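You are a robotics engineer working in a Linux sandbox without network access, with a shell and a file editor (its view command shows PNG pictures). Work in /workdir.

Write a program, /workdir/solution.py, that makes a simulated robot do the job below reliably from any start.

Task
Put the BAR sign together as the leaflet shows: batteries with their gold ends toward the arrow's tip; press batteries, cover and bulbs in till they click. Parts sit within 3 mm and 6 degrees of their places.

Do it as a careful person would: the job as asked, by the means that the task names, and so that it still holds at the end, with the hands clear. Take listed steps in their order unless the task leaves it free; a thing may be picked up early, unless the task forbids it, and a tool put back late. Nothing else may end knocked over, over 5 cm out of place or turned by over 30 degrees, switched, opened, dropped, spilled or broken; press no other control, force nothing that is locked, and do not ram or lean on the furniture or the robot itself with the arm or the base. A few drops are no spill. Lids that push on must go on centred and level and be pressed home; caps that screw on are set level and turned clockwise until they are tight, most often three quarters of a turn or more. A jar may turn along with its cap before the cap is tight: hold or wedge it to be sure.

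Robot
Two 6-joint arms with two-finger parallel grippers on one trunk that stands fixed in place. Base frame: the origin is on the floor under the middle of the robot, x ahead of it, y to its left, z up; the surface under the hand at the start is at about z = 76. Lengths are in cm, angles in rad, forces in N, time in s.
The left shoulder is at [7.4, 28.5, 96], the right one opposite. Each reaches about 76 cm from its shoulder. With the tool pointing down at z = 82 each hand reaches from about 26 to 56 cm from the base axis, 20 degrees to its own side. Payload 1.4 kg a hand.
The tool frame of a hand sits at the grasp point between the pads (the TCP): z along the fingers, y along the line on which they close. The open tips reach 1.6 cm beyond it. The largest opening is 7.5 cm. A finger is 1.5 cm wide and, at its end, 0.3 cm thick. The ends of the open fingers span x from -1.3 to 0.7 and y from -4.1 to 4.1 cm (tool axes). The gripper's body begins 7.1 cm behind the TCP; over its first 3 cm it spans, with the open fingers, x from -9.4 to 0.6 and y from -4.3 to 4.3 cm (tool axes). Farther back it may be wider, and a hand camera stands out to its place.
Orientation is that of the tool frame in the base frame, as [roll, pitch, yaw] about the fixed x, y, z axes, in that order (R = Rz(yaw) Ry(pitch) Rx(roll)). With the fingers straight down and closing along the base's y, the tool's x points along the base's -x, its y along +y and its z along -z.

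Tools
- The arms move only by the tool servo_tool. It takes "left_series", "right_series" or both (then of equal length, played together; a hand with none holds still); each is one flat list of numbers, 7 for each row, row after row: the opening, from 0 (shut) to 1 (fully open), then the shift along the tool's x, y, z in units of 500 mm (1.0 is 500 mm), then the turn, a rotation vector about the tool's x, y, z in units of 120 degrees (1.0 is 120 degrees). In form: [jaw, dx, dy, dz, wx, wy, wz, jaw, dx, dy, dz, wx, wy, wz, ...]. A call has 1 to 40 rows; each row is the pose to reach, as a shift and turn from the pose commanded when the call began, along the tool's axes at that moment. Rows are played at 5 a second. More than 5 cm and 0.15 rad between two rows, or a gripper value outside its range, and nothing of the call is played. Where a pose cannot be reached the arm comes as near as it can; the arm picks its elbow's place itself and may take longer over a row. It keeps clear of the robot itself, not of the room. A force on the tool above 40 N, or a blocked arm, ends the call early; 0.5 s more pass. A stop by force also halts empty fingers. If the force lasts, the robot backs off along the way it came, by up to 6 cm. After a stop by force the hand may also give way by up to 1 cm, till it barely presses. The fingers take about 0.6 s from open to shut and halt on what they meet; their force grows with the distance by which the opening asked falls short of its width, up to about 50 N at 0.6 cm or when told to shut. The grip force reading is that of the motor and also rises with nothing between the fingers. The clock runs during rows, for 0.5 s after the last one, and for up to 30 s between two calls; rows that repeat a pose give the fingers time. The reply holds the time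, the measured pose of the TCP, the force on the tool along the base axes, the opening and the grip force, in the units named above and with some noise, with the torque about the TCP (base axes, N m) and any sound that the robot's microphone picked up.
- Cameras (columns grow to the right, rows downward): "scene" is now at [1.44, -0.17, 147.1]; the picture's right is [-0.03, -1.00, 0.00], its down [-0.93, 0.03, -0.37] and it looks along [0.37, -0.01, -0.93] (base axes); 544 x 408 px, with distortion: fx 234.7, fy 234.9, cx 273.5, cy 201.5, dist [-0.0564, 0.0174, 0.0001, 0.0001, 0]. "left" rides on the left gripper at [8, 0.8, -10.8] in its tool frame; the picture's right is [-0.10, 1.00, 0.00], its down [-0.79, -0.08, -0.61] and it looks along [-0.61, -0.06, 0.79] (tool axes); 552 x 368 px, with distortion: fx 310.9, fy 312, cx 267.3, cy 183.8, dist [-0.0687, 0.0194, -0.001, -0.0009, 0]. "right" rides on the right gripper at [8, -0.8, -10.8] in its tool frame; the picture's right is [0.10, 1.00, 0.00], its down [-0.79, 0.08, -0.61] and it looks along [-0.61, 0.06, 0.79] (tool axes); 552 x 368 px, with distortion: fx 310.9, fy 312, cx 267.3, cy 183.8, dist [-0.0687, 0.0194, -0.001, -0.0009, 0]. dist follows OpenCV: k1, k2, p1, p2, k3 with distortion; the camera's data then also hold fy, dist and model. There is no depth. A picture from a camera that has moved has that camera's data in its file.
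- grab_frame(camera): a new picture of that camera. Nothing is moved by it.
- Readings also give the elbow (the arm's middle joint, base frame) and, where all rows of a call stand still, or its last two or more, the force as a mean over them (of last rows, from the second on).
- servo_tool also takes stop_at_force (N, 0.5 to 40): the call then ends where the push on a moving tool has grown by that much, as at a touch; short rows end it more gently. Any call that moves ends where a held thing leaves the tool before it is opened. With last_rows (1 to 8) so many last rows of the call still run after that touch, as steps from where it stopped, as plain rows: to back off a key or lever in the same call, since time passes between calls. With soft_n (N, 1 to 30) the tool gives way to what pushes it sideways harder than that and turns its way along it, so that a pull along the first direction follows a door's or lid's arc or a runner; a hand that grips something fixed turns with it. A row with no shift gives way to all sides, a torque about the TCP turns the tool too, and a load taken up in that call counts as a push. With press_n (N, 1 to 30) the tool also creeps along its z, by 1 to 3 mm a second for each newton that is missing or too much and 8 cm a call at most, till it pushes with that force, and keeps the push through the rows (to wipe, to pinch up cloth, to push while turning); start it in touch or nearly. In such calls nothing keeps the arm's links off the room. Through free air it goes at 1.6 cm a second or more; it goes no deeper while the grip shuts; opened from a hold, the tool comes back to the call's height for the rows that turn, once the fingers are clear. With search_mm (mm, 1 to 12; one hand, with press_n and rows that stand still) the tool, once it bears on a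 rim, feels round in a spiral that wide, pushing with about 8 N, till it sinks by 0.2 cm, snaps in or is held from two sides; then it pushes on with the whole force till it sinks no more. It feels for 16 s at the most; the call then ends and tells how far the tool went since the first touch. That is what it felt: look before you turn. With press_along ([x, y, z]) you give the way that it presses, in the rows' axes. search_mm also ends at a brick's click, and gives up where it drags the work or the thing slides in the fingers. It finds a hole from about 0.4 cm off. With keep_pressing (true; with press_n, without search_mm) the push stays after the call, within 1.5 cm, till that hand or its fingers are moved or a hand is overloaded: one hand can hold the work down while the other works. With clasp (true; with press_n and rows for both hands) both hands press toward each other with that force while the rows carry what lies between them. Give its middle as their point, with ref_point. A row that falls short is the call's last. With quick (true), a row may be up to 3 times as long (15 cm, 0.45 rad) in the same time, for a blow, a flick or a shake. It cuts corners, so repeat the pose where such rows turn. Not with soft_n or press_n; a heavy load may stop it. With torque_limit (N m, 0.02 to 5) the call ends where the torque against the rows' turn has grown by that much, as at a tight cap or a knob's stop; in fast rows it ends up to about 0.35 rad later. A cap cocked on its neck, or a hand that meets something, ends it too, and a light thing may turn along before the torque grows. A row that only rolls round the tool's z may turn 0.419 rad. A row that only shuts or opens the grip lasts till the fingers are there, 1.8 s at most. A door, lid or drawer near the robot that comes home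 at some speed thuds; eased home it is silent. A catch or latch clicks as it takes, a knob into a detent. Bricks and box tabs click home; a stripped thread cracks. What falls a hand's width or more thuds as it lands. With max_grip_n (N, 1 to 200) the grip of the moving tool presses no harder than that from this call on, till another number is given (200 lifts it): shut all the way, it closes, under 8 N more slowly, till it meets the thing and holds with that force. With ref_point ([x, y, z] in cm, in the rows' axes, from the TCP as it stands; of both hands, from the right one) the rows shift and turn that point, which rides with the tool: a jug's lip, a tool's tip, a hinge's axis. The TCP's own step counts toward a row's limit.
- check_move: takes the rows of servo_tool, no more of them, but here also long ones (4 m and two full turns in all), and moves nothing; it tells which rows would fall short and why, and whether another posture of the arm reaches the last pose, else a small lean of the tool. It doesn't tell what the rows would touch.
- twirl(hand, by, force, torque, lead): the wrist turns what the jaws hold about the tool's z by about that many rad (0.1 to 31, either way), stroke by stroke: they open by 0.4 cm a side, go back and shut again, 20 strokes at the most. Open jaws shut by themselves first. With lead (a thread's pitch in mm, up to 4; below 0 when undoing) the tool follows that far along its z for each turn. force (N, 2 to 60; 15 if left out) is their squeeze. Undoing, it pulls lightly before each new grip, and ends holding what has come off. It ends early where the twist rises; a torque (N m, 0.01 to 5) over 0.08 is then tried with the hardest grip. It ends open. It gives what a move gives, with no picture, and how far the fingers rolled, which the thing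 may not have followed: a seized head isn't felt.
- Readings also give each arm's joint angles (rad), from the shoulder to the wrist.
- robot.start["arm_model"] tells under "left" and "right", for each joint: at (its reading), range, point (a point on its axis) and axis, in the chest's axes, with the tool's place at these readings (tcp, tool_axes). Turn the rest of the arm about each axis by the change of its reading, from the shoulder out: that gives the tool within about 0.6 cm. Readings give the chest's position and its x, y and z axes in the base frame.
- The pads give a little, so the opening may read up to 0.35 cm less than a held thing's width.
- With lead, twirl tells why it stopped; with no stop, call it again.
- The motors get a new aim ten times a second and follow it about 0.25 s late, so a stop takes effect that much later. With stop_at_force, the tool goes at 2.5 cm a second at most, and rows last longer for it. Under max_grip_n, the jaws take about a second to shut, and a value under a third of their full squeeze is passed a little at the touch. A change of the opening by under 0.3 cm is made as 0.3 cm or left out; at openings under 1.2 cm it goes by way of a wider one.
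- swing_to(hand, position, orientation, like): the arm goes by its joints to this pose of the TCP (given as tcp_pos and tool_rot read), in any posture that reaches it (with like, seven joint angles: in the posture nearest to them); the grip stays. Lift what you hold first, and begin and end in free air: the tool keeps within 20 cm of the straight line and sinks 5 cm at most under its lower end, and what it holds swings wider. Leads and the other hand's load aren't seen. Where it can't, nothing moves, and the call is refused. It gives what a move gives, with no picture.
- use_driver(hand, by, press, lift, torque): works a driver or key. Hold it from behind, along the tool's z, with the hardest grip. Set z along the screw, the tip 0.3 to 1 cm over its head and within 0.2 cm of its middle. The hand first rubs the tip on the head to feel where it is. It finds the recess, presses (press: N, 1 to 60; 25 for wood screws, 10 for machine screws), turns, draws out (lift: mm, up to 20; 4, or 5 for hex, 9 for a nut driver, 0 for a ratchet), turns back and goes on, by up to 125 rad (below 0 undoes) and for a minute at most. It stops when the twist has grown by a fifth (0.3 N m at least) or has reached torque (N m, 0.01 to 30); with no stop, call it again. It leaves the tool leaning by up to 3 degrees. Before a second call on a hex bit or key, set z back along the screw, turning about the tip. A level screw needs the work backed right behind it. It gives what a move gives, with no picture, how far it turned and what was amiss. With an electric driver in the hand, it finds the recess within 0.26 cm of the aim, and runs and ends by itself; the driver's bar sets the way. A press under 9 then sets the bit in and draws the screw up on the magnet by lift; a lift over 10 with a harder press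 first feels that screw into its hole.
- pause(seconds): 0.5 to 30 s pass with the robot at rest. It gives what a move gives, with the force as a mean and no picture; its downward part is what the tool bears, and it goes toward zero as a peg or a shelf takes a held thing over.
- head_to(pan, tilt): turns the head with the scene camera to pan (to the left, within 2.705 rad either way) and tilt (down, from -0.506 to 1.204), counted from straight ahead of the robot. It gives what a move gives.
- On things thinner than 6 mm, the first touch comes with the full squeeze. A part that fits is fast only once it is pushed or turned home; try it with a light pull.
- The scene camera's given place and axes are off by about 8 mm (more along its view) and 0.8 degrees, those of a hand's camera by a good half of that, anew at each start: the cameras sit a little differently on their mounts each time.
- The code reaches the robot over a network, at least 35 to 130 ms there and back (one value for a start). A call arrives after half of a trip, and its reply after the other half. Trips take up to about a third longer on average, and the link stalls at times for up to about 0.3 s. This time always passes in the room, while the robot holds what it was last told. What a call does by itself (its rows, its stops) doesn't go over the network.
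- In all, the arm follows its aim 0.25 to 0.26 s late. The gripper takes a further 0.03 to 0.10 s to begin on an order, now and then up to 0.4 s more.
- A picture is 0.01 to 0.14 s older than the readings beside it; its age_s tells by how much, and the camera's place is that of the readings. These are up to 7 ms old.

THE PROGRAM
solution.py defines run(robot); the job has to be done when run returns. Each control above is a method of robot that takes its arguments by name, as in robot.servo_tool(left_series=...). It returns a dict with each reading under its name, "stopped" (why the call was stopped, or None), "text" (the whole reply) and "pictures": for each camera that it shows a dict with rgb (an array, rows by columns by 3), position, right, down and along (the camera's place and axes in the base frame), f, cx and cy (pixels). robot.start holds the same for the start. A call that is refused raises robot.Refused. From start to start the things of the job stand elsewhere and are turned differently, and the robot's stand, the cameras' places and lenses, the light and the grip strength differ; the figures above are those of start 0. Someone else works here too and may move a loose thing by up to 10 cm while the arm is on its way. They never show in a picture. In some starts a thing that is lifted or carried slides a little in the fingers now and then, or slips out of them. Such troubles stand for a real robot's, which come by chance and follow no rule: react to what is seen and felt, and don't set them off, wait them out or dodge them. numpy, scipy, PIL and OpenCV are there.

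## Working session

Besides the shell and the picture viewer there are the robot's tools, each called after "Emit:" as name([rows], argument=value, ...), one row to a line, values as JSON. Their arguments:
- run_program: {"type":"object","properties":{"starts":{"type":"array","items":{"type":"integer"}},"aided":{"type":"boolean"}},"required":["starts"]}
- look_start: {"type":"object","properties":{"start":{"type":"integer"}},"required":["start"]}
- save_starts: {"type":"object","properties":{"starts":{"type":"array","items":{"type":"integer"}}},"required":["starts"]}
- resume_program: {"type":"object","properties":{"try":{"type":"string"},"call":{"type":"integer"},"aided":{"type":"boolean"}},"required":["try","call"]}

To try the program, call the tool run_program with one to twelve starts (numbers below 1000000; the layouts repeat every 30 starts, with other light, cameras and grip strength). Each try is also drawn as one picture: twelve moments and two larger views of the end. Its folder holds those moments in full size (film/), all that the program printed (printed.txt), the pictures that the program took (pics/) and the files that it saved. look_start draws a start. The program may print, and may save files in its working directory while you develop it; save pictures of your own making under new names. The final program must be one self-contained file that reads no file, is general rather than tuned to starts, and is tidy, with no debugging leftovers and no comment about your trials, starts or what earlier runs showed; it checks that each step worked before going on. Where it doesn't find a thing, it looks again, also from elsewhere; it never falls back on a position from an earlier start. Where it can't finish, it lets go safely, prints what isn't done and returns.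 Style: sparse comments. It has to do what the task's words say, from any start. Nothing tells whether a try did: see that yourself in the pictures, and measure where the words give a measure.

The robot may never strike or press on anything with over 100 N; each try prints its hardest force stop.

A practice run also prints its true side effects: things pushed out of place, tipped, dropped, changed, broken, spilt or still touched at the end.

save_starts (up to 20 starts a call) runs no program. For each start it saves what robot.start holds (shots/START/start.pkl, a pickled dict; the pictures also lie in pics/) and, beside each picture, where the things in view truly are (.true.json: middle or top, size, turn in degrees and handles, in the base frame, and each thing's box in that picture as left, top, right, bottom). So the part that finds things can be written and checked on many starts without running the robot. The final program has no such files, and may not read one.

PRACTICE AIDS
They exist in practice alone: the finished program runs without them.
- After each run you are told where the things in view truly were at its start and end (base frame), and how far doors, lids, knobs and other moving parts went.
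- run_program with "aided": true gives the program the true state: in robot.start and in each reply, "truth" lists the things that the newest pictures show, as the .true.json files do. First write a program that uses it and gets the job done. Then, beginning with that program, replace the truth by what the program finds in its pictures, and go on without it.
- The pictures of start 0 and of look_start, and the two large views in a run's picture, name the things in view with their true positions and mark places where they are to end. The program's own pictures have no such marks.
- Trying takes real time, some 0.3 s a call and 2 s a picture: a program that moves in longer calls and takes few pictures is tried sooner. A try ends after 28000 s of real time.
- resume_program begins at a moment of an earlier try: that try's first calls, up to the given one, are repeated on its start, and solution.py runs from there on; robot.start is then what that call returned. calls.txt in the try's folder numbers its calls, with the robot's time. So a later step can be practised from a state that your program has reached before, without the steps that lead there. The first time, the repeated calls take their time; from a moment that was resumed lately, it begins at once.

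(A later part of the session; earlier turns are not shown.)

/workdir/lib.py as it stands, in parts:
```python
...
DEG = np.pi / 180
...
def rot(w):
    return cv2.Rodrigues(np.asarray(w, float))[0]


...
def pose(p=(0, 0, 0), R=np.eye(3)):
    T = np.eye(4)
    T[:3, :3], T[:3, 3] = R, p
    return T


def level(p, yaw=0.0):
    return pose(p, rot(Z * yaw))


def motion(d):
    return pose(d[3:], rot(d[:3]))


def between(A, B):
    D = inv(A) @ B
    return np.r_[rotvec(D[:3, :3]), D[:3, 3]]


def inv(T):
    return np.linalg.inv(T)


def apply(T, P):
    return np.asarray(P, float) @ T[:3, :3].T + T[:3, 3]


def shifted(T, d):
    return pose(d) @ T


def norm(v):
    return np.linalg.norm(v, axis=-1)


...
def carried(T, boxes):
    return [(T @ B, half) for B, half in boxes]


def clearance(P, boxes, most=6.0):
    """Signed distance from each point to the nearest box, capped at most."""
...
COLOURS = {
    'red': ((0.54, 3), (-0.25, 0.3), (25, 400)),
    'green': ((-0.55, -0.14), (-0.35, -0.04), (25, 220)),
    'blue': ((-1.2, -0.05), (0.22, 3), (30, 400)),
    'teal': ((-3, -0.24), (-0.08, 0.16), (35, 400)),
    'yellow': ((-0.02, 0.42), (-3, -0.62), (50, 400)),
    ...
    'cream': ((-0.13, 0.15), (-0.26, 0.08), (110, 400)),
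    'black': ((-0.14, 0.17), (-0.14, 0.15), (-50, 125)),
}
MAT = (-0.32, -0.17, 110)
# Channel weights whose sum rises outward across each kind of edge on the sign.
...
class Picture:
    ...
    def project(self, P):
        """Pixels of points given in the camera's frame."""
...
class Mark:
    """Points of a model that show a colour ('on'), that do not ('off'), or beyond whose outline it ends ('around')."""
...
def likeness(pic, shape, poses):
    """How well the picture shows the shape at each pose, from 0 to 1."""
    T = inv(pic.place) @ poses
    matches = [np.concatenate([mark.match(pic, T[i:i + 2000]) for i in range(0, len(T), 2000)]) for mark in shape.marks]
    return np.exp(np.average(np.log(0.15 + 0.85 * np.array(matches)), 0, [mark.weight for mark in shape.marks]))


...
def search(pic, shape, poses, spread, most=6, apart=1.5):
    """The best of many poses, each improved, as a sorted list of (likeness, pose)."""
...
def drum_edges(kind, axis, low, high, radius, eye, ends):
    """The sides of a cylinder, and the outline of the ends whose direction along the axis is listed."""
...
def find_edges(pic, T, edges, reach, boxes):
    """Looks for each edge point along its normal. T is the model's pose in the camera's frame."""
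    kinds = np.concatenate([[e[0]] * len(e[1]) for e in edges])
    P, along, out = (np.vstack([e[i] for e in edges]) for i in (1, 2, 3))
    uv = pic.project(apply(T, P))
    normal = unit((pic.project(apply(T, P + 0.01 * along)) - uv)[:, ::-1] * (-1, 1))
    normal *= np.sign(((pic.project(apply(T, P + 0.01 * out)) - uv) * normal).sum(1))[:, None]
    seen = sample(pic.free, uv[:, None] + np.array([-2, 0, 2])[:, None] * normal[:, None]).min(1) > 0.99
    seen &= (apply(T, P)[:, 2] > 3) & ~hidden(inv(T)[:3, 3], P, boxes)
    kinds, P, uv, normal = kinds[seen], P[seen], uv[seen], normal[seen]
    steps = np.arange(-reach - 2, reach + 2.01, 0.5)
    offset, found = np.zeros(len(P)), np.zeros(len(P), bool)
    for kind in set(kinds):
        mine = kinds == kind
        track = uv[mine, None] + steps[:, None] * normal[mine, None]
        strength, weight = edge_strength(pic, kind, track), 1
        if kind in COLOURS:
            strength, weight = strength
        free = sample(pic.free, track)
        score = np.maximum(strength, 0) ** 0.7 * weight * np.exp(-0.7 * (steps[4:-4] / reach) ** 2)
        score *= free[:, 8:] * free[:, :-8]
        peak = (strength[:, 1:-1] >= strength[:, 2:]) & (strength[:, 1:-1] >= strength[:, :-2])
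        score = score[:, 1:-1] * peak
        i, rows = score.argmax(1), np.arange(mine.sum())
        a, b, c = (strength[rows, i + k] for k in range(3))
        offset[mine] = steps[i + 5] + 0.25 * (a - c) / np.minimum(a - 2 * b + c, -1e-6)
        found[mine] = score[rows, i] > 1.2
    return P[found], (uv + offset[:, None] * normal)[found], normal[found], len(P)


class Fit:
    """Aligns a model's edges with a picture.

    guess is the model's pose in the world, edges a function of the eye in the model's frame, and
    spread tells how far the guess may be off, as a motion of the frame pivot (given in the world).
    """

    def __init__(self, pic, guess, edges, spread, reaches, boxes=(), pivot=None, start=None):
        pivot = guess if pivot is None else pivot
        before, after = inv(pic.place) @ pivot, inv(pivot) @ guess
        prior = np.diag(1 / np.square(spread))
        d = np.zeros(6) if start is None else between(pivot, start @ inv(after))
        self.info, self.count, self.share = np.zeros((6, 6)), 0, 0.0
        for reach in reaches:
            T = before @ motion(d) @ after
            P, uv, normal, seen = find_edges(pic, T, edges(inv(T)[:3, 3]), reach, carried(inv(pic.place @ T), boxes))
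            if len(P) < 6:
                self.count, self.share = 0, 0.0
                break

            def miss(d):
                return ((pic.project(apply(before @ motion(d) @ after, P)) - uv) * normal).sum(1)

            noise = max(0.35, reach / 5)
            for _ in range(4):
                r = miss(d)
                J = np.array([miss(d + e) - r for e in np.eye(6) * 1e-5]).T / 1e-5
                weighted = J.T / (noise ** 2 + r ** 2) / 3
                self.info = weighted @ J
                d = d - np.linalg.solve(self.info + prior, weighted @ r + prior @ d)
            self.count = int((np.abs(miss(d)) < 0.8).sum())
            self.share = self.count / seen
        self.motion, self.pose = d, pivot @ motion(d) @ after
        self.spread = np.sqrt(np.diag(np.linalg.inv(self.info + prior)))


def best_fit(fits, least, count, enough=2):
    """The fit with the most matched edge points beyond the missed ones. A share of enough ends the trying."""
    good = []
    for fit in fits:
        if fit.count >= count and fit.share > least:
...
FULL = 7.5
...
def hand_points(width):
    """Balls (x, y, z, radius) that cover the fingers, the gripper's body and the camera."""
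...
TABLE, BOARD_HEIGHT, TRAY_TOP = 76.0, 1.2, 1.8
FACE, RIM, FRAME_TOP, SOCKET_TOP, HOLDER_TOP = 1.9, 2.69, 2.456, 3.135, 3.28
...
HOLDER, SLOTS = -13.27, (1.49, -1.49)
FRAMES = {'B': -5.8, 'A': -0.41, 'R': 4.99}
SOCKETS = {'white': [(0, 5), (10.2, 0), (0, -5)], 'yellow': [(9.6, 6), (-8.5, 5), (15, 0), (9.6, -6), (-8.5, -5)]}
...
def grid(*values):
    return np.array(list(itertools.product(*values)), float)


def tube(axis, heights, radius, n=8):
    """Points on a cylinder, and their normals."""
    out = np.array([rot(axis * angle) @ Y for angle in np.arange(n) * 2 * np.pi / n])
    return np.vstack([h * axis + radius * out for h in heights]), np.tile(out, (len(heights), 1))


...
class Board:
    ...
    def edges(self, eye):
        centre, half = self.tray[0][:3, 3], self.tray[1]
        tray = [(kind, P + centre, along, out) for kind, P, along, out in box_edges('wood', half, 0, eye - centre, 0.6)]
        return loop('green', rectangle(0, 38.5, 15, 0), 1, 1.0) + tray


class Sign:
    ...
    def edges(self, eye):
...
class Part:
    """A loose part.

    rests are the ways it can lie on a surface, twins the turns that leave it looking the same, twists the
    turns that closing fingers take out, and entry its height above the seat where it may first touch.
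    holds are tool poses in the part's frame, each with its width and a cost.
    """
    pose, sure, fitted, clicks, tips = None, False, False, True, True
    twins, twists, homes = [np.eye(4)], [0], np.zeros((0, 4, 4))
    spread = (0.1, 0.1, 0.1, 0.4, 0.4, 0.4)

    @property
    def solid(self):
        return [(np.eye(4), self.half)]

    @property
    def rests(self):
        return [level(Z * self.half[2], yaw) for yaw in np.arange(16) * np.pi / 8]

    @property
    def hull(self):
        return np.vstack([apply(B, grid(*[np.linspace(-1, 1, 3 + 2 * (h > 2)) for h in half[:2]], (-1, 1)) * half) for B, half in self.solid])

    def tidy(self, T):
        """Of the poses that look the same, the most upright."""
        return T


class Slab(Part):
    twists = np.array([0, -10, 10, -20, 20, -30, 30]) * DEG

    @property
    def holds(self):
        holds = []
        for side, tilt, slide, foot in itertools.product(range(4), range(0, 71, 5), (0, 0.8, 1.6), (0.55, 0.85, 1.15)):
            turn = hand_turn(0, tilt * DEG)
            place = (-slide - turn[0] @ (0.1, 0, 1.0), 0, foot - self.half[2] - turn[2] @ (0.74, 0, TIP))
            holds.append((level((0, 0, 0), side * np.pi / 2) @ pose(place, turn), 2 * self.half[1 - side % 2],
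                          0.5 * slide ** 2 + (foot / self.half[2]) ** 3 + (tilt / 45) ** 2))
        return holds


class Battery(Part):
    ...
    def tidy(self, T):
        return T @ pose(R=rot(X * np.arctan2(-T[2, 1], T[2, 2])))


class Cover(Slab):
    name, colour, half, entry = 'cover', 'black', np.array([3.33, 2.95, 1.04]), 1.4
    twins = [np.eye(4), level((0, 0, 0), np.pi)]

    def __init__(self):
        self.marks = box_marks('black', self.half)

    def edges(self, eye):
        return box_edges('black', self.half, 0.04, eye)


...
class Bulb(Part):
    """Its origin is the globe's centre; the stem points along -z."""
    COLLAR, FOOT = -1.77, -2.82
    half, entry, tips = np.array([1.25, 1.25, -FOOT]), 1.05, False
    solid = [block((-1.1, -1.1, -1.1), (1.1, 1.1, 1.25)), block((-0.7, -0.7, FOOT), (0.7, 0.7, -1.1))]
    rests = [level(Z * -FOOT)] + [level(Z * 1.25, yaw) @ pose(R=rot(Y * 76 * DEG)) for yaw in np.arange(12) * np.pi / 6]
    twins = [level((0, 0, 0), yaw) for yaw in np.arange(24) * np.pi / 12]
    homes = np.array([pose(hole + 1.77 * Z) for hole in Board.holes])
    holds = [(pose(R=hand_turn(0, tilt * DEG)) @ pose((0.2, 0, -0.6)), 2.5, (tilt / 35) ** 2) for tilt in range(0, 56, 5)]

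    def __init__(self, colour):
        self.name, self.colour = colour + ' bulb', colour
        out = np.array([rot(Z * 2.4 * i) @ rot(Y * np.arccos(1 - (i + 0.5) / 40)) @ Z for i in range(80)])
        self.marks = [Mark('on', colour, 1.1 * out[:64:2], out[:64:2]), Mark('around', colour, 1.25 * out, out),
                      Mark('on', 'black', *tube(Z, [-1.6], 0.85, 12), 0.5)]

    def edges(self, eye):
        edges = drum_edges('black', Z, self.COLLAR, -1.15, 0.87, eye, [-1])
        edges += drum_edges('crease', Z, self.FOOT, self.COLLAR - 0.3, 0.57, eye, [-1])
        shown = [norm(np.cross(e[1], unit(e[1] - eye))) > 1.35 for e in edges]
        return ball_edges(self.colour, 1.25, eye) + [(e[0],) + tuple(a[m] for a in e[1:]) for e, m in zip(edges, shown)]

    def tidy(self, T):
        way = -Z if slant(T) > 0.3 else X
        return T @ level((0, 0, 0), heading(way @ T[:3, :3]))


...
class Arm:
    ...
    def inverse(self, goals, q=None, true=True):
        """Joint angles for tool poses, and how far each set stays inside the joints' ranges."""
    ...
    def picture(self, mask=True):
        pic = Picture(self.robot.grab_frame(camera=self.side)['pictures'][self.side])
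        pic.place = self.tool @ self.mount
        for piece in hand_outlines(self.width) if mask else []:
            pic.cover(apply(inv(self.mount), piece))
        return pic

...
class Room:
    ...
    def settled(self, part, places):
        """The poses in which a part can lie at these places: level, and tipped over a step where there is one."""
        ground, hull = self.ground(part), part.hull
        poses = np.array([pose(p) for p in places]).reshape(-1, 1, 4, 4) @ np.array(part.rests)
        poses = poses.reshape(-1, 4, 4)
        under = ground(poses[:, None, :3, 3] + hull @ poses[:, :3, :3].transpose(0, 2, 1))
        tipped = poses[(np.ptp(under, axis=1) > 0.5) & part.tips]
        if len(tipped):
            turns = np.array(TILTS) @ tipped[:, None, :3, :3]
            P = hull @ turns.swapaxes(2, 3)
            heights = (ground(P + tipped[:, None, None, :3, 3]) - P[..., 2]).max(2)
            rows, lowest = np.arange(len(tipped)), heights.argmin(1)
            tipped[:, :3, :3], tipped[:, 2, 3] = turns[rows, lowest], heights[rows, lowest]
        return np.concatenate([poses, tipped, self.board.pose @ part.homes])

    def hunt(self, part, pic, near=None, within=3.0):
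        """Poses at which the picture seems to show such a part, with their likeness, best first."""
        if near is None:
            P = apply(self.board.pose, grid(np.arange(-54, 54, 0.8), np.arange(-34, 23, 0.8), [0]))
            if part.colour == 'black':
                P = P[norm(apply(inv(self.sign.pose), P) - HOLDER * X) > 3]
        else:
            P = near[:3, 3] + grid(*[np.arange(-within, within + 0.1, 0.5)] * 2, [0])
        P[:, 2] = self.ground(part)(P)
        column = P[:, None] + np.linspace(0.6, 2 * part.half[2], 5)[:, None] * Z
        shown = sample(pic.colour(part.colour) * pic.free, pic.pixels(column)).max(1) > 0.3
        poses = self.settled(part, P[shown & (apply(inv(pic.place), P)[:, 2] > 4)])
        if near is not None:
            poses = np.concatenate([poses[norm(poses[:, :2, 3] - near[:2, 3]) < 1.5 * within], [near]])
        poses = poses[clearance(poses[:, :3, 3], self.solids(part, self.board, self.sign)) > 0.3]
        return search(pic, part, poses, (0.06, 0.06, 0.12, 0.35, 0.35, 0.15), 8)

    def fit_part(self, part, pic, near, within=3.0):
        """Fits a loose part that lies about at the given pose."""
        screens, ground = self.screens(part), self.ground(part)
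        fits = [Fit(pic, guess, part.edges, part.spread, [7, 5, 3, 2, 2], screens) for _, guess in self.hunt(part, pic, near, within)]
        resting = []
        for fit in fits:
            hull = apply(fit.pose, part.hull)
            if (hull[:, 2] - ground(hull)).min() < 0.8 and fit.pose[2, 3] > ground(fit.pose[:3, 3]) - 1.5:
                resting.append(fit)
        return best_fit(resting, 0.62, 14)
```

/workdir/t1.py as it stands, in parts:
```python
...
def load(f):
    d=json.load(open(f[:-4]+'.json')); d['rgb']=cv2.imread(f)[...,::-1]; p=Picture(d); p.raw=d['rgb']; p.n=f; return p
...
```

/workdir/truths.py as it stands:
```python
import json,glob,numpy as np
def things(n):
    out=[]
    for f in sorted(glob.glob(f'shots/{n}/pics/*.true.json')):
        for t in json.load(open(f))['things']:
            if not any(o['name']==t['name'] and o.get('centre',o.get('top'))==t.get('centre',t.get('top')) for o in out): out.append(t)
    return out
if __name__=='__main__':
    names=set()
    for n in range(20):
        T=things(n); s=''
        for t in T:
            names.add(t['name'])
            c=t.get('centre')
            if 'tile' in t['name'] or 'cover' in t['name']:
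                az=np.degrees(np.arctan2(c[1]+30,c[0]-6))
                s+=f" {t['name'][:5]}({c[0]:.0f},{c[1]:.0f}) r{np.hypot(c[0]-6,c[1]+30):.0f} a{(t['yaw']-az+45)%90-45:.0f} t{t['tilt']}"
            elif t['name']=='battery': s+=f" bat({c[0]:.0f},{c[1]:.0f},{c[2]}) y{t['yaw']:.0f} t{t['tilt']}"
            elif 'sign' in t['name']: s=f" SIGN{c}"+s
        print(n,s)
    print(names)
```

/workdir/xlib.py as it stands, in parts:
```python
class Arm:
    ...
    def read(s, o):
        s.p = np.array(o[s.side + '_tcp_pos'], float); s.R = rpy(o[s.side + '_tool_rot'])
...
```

View /workdir/v/a.png

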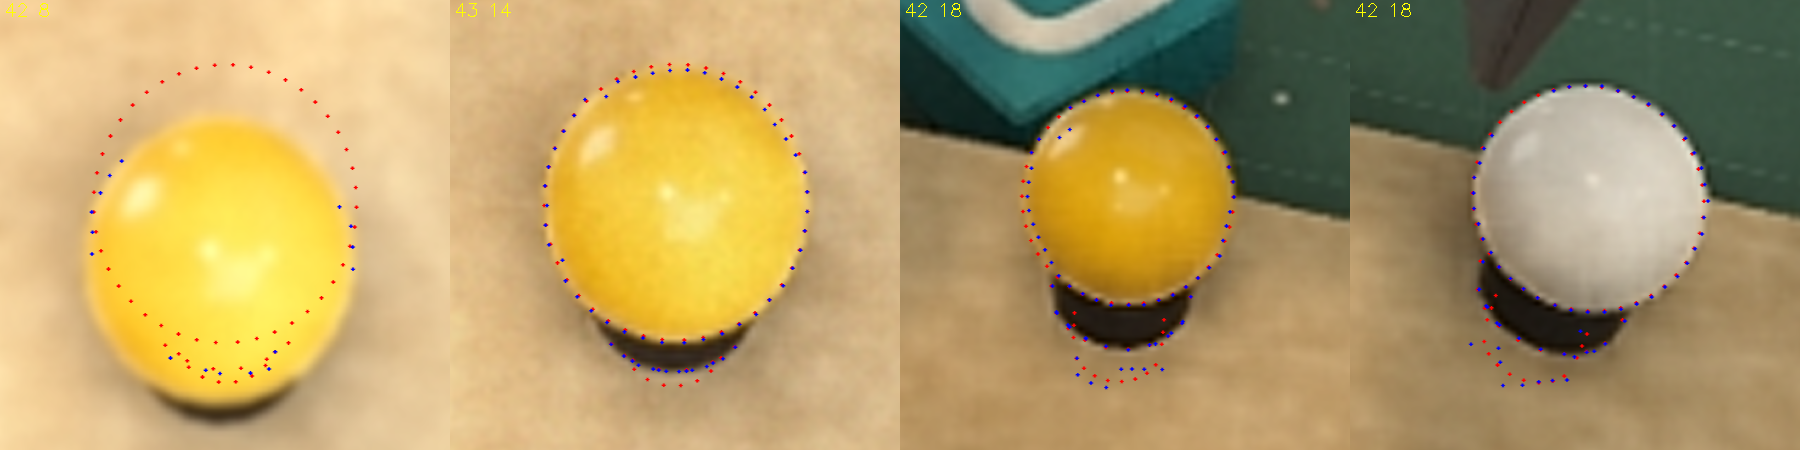

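```bash
cd /workdir && python3 - <<'E'
s=open('src/b_pictures.py').read()
s=s.replace("(-50, 125)),\n","(-50, 125)),\n    'dark': ((-0.2, 0.6), (-0.6, 0.2), (-50, 80)),\n")
s=s.replace("    return P[found], (uv + offset[:, None] * normal)[found], normal[found], len(P)","    outline = np.isin(kinds, list(COLOURS))\n    return P[found], (uv + offset[:, None] * normal)[found], normal[found], outline[found], len(P)")
a=s.index("class Fit:")
s=s[:a]+'''class Fit:
    """Aligns a model's edges with a picture.

    guess is the model's pose in the world, edges a function of the eye in the model's frame, and
    spread tells how far the guess may be off, as a motion of the frame pivot (given in the world).
    A seventh unknown is the number of pixels by which blur and glare swell a coloured outline.
    """

    def __init__(self, pic, guess, edges, spread, reaches, boxes=(), pivot=None, start=None):
        pivot = pose(guess[:3, 3]) if pivot is None else pivot
        before, after = inv(pic.place) @ pivot, inv(pivot) @ guess
        prior = np.diag(1 / np.square([*spread, SWELL]))
        d = np.zeros(7) if start is None else np.r_[between(pivot, start @ inv(after)), 0]
        info, self.count, self.share, self.score = np.zeros((7, 7)), 0, 0.0, 0.0
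        for reach in reaches:
            T = before @ motion(d[:6]) @ after
            P, uv, normal, outline, seen = find_edges(pic, T, edges(inv(T)[:3, 3]), reach, carried(inv(pic.place @ T), boxes))
            if len(P) < 6:
                self.count, self.share = 0, 0.0
                break

            def miss(d):
                return ((pic.project(apply(before @ motion(d[:6]) @ after, P)) - uv) * normal).sum(1) + d[6] * outline

            noise = max(0.35, reach / 5)
            for _ in range(4):
                r = miss(d)
                J = np.array([miss(d + e) - r for e in np.eye(7) * 1e-5]).T / 1e-5
                weighted = J.T / (noise ** 2 + r ** 2) / 3
                info = weighted @ J
                d = d - np.linalg.solve(info + prior, weighted @ r + prior @ d)
            self.count = int((np.abs(miss(d)) < 0.8).sum())
            self.share, self.score = self.count / seen, 2 * self.count - seen - d @ prior @ d
        self.motion, self.pose, self.swell = d[:6], pivot @ motion(d[:6]) @ after, d[6]
        self.info = info[:6, :6] - np.outer(info[6, :6], info[6, :6]) / (info + prior)[6, 6]
        self.spread = np.sqrt(np.diag(np.linalg.inv(info + prior)))[:6]


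def best_fit(fits, least, count, enough=2):
    """The best of the fits that match a share and a count of their edge points. A share of enough ends the trying."""
    good = []
    for fit in fits:
        if fit.count >= count and fit.share > least:
            good.append(fit)
            if fit.share > enough:
                break
    return max(good, key=lambda fit: fit.score, default=None)


'''
s=s.replace("MAT = (","SWELL = 0.4\nMAT = (")
open('src/b_pictures.py','w').write(s)
s=open('src/d_kit.py').read()
s=s.replace("Mark('on', 'black', *tube(Z, [-1.6], 0.85, 12), 0.5)","Mark('on', 'dark', *tube(Z, [-1.6], 0.85, 12), 0.3)").replace("drum_edges('black', Z","drum_edges('dark', Z")
s=s.replace("    half, entry, tips = np.array([1.25, 1.25, -FOOT]), 1.05, False\n","    half, entry, tips = np.array([1.25, 1.25, -FOOT]), 1.05, False\n    spread = (0.03, 0.03, 0.3, 0.4, 0.4, 0.1)\n")
s=s.replace("spread = (0.1, 0.1, 0.1, 0.4, 0.4, 0.4)","spread = (0.1, 0.1, 0.15, 0.4, 0.4, 0.3)")
open('src/d_kit.py','w').write(s)
s=open('src/f_room.py').read()
s=s.replace("        return search(pic, part, poses, (0.06, 0.06, 0.12, 0.35, 0.35, 0.15), 8)","        return search(pic, part, poses, np.multiply(part.spread, (0.6, 0.6, 0.8, 0.9, 0.9, 0.4) if part.tips else (0, 0, 1, 1, 1, 0)), 8)")
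s=s.replace("""        poses = poses.reshape(-1, 4, 4)
""","""        poses = poses.reshape(-1, 4, 4)
        poses = poses[part.tips | (poses[:, 2, 2] < 0.9) | (poses[:, 2, 3] < TABLE + BOARD_HEIGHT + part.half[2] + 0.1)]
""")
s=s.replace("""                resting.append(fit)
""","""                fit.score += 40 * likeness(pic, part, fit.pose[None])[0]
                resting.append(fit)
""")
open('src/f_room.py','w').write(s)
E
cat > src/g_plan.py <<'E'
# ---------------------------------------------------------------- choosing grips

NEVER = 1e3


class Planner(Room):
    """Chooses arms, holds and stopping places. Costs are sums of small risks; NEVER marks what cannot be done."""

    def costs(self, arm, tools, openings, boxes):
        """The cost of standing at each tool pose, from the arm's stretch and the hand's nearness to the boxes."""
        shape, tools = tools.shape[:-2], tools.reshape(-1, 4, 4)
        openings, cost = np.broadcast_to(openings, shape).ravel(), np.full(len(tools), NEVER)
        live = np.flatnonzero(norm((tools[:, :3, 3] - 20 * tools[:, :3, 2] - arm.base)[:, :2]) < 57)
        if len(live):
            margin = arm.inverse(tools[live])[1]
            live, margin = live[margin > 0.14], margin[margin > 0.14]
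            cost[live] = 20 * np.maximum(0.55 - margin, 0) ** 2
        for opening in np.unique(openings[live]):
            mine, balls = live[openings[live] == opening], hand_points(opening)
            P = balls[:, :3] @ tools[mine, :3, :3].transpose(0, 2, 1) + tools[mine, None, :3, 3]
            radius = np.broadcast_to(balls[:, 3] + 0.5 * (balls[:, 3] > 0), P.shape[:2])
            owner = np.broadcast_to(np.arange(len(mine))[:, None], P.shape[:2])
            P, radius, owner = P.reshape(-1, 3), radius.ravel(), owner.ravel()
            order = np.argsort(P[:, 2] - radius)
            P, radius, owner = P[order], radius[order], owner[order]
            bottom = P[:, 2] - radius
            for B, half in boxes:
                low = np.searchsorted(bottom, B[2, 3] + np.abs(B[2, :3]) @ half + 1)
                gaps, near = np.full(len(mine), 9.0), clearance(P[:low], [(B, half)], 4.2) - radius[:low]
                np.minimum.at(gaps, owner[:low][near < 1], near[near < 1])
                cost[mine] += np.where(gaps > 0.04, 5 * np.exp(-np.maximum(gaps, 0) / 0.2), NEVER)
        return cost.reshape(shape)

    def least(self, arm, places, turns, extra, holds, room, boxes):
        """For each place and hold, the least cost over the turns of the part, and the tool pose that gives it."""
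        tools = places[:, None, None] @ np.array(turns)[None, None] @ np.array([hold[0] for hold in holds])[None, :, None]
        openings = np.minimum(np.array([hold[1] for hold in holds])[:, None] + room, FULL)
        cost = self.costs(arm, tools, openings, boxes) + extra
        best = cost.argmin(2)
        i, j = np.indices(best.shape)
        return cost[i, j, best], tools[i, j, best], np.broadcast_to(openings, cost.shape)[i, j, best]

    def grasps(self, arm, part, holds, boxes):
        """Cost, tool pose and opening of picking the part up where it lies, for each hold."""
        twists = np.repeat(part.twists, len(part.twins))
        turns = [level((0, 0, 0), twist) @ twin for twist in part.twists for twin in part.twins]
        widths = np.array([hold[1] for hold in holds])[:, None]
        needed = widths / np.cos(twists) + (2.0 + 2 * part.half[2]) * np.abs(np.tan(twists))
        extra = (twists / 0.2) ** 2 + np.where(needed > FULL - 0.4, NEVER, 0) + part.awkwardness(turns)
        return [column[0] for column in self.least(arm, part.pose[None], turns, extra, holds, np.round(needed - widths + part.room, 1), boxes)]

    def seatings(self, arm, part, seat, holds):
        """Cost and tool pose of putting the part in its seat, for each hold."""
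        cost, tools, _ = self.least(arm, (self.sign.pose @ seat)[None], part.twins, part.awkwardness(part.twins), holds, 0.6, self.boxes(part))
        return cost[0], tools[0]

    def stops(self, part):
        """Free, level places between the arms where the part can be set down, in all its turns."""
        places = apply(self.board.pose, grid(np.arange(-16, 13, 4), (-31, -26, -21, -10, -5), [0]))
        ground, ring = self.ground(part), grid(*[np.linspace(-1, 1, 9) * (norm(part.half[:2]) + 1.2)] * 2, [0])
        under = ground(places[:, None] + ring)
        places[:, 2] = under.max(1) + part.half[2]
        places = places[(np.ptp(under, axis=1) < 0.05) & (under.max(1) < TABLE + BOARD_HEIGHT + 0.1) & (places[:, 0] > 30)]
        return np.array([level(p, yaw) for p in places for yaw in np.arange(part.stances) * np.pi / 8]).reshape(-1, 4, 4)

    def onward(self, part, seat, stops):
        """What it costs to pick the part up at each stop and seat it."""
        total, holds, boxes = np.full(len(stops), NEVER), part.holds, self.boxes(part)
        turns = [twin for twin in part.twins if twin[2, 2] > 0.9999]
        for arm in self.arms:
            cost = self.seatings(arm, part, seat, holds)[0] + [hold[2] for hold in holds]
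            best = [i for i in np.argsort(cost)[:4] if cost[i] < NEVER]
            if best:
                picking = self.least(arm, stops, turns, 0, [holds[i] for i in best], part.room, boxes)[0]
                total = np.minimum(total, (picking + cost[best]).min(1))
        return np.minimum(total, 25 + 0.2 * norm(stops[:, :2, 3] - (38, 0)))

    def set_downs(self, arm, part, stops, hold):
        """Cost and tool pose of setting the part down at each stop; it may be let go leaning."""
        leans = [pose(R=rot(hold[0][:3, 1] * lean)) for lean in part.leans]
        leans = [shifted(T, Z * (-part.half[2] - apply(T, part.hull)[:, 2].min())) for T in leans]
        turns = [twin @ lean for lean in leans for twin in part.twins if twin[2, 2] > 0.9999]
        extra = np.repeat(np.square(part.leans) * 30, len(turns) // len(leans))
        cost, tools, _ = self.least(arm, stops, turns, extra, [hold], part.room, self.boxes(part))
        return cost[:, 0], tools[:, 0]

    def plan(self, part, seat, direct=True, ignored=()):
        """The best way to pick the part up, as (cost, arm, hold, tool pose, opening): to seat it, or else to hand it on."""
        holds, boxes, ways, relays = part.holds, self.boxes(part, *ignored), [], []
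        own = np.array([hold[2] for hold in holds])
        for arm in self.arms:
            cost, tools, openings = self.grasps(arm, part, holds, boxes)
            seated = cost + own + self.seatings(arm, part, seat, holds)[0]
            i = seated.argmin()
            ways += [(seated[i], arm, holds[i], tools[i], openings[i])] * direct
            kinds = {}
            for i in np.argsort(cost + own):
                if cost[i] < NEVER:
                    kinds.setdefault(tuple(np.round(holds[i][0][:3, 1])), []).append((cost[i] + own[i], arm, holds[i], tools[i], openings[i]))
            relays += [way for kind in kinds.values() for way in kind[:2]]
        stops = self.stops(part)
        if relays and len(stops) and min([way[0] for way in ways], default=NEVER) > part.relay:
            onward = self.onward(part, seat, stops)
            ways += [(cost + part.relay + (self.set_downs(arm, part, stops, hold)[0] + onward).min(), arm, hold, tool, opening)
                     for cost, arm, hold, tool, opening in relays]
        best = min(ways, key=lambda way: way[0], default=None)
        return best if best and best[0] < NEVER else None


E
python3 - <<'E'
s=open('/workdir/src/d_kit.py').read()
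s=s.replace("    twins, twists, homes = [np.eye(4)], [0], np.zeros((0, 4, 4))\n","    twins, twists, leans, homes = [np.eye(4)], [0], [0], np.zeros((0, 4, 4))\n    stances, room, relay = 16, 1.6, 5.0\n")
s=s.replace('''        """Of the poses that look the same, the most upright."""
        return T
''','''        """Of the poses that look the same, the most upright."""
        return T

    @staticmethod
    def awkwardness(turns):
        return np.array([25 * (1 - T[2, 2]) for T in turns])
''')
s=s.replace("    twists = np.array([0, -10, 10, -20, 20, -30, 30]) * DEG\n","    twists, leans = np.array([0, -10, 10, -20, 20, -30, 30]) * DEG, np.array([0, -12, 12, -24, 24]) * DEG\n")
s=s.replace("    twins = [np.eye(4), level((0, 0, 0), np.pi)]\n","    twins, stances = [np.eye(4), level((0, 0, 0), np.pi)], 8\n")
s=s.replace("    spread = (0.03, 0.03, 0.3, 0.4, 0.4, 0.1)\n","    spread, stances, relay = (0.03, 0.03, 0.3, 0.4, 0.4, 0.1), 1, 7.0\n")
s=s.replace("itertools.product(range(4), range(0, 71, 5)","itertools.product(range(4 // len(self.twins)), range(0, 71, 5)")
open('/workdir/src/d_kit.py','w').write(s)
E
./build.sh; python3 t5.py -v | grep -v tile | grep -v battery; cat > p1.py <<'E'
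from lib import *
import pickle,time,sys,types
from truths import things
np.set_printoptions(precision=1, suppress=True, linewidth=200)
def tname(part): return {'battery':'battery','cover':'battery cover'}.get(part.name) or (part.colour+(' letter tile' if 'tile' in part.name else ' globe bulb'))
def layout(n,cls=Planner):
    room=cls(types.SimpleNamespace(start=pickle.load(open(f'shots/{n}/start.pkl','rb')))); T=things(n)
    Bs=np.array([t['centre'] for t in T if 'bulb' in t['name']])
    room.board.pose=level((Bs[:,0].min()+11.6,Bs[:,1].max()+16,77.2),-np.pi/2); room.sign.pose=room.board.pose@pose((-20.55,.5,0))
    for part in room.parts[::-1]:
        t=[t for t in T if t['name']==tname(part)][0]; T.remove(t); P=level(t['centre'],t['yaw']*DEG)
        if 'bulb' in part.name: P=pose(np.array(t['centre'])+.85*Z)
        elif t['tilt']>5 and (part.name!='battery' or 76.8<t['centre'][2]<77.8):
            g=room.ground(part); best=None
            for w in range(36):
                Q=pose(t['centre'],rot(rot(Z*w*10*DEG)@X*t['tilt']*DEG)@P[:3,:3]); H=apply(Q,part.hull); e=(g(H)-H[:,2]).max()
                if best is None or e<best[0]: best=e,Q
            P=part.tidy(best[1])
        part.pose=P
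    return room
SEATS=[('battery',pose((HOLDER,v,2.78))) for v in SLOTS]+[('cover',pose((HOLDER,0,FACE+1.04)))]+[('tile '+l,pose((u,0,FACE+.86))) for l,u in FRAMES.items()]+[(c+' bulb',pose((u,v,SOCKET_TOP+1.77))) for c in SOCKETS for u,v in SOCKETS[c]]
def tl(T): return f'{np.arccos(-T[2,2])/DEG:.0f}'
def simulate(room,seats=SEATS):
    out=[]
    for name,seat in seats:
        part=min((p for p in room.parts if p.name==name and not p.fitted),key=lambda p:norm(p.pose[:3,3]-(room.sign.pose@seat)[:3,3])); s=name[:3]+name[-1]+':'
        for k in range(4):
            way=room.plan(part,seat)
            if not way: s+='NONE'; break
            c,arm,hold,tool,op=way; s+=f'{arm.side[0].upper()}{tl(tool)}'
            sc,st=room.seatings(arm,part,seat,[hold])
            if sc[0]<15: s+=f'>{tl(st[0])}({c:.0f})'; break
            stops=room.stops(part); dc,dt=room.set_downs(arm,part,stops,hold); i=(dc+room.onward(part,seat,stops)).argmin(); part.pose=stops[i]; s+=f'({c:.0f})_'
        part.pose=room.sign.pose@seat; part.fitted=True; out.append(s)
    return ' '.join(out)
if __name__=='__main__':
    for n in map(int,sys.argv[2:]):
        t=time.time(); print(n,simulate(layout(n),SEATS[:int(sys.argv[1])]),round(time.time()-t),flush=True)
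E
(python3 p1.py 14 0 1 > o1.txt 2>&1 & python3 p1.py 14 5 8 > o2.txt 2>&1; wait); cat o1.txt o2.txt
```

```text
5 41 cover 5 80 0.98 [-0.72 -0.47  0.05] 0 tilt 20 21 spread 0.02 0.5
5 43 yellow bulb 5 47 0.87 [-0.38 -0.46  0.87] 11 tilt 1 0 spread 0.0 0.3
8 40 cover 5 74 0.9 [-0.7  -0.38  0.18] -1 tilt 18 18 spread 0.02 0.5
8 42 yellow bulb 5 48 1.0 [-0.8   0.01  0.86] -7 tilt 1 0 spread 0.56 0.3
14 41 cover 5 81 0.99 [ 0.13 -0.21  0.08] 0 tilt 0 0 spread 0.02 0.4
14 43 yellow bulb 5 48 0.96 [ 0.12 -0.18  0.86] 6 tilt 0 0 spread 0.0 0.3
18 40 cover 5 78 0.95 [-0.72 -0.47 -0.13] -1 tilt 15 15 spread 0.02 0.5
18 42 yellow bulb 5 50 1.0 [-0.54  0.05  0.86] -10 tilt 0 0 spread 5.79 0.2
4 41 cover 5 79 0.96 [-0.73  0.03  0.23] -1 tilt 15 16 spread 0.14 0.6
4 43 yellow bulb 5 46 0.92 [-0.2  -0.02  0.87] 5 tilt 1 0 spread 5.92 0.3
0 baty:L24>10(4) baty:L10>10(4) covr:R35(8)_L0>0(2) tilB:R10(8)_L15>15(2) tilA:R10(9)_L25>25(3) tilR:R45>45(8) whib:R0(8)_L25>25(1) whib:R35>35(2) whib:R40>40(2) yelb:R45>45(3) yelb:L40>40(2) yelb:R25>25(1) yelb:R20>20(1) yelb:R55>55(4) 6
1 baty:L12>16(7) baty:L10>12(6) covr:NONE tilB:R30(9)_L20>20(2) tilA:R50(14)_L20>20(4) tilR:R25(10)_L25>25(4) whib:R10(8)_L30>30(1) whib:R50>50(3) whib:R55>55(4) yelb:L45>45(3) yelb:L35>35(2) yelb:R40>40(3) yelb:R40>40(2) yelb:R10(8)_L15>15(0) 6
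5 baty:L10>16(8) baty:L0>6(7) covr:R52(10)_L20>20(2) tilB:R35(14)_L25>25(3) tilA:R20(10)_L25>25(4) tilR:R45>45(8) whib:R10(9)_L40>40(1) whib:R35>35(2) whib:R40>40(2) yelb:R50>50(3) yelb:L55>55(4) yelb:R30>30(2) yelb:R25>25(1) yelb:R55>55(4) 7
8 baty:L14>12(7) baty:L0>6(6) covr:NONE tilB:R50(10)_L25>25(3) tilA:R20(10)_L25>25(4) tilR:R34(13)_L30>30(4) whib:R10(9)_L40>40(1) whib:R35>35(2) whib:R40>40(2) yelb:R50>50(3) yelb:L55>55(4) yelb:R30>30(2) yelb:R25>25(1) yelb:R55>55(4) 6
```

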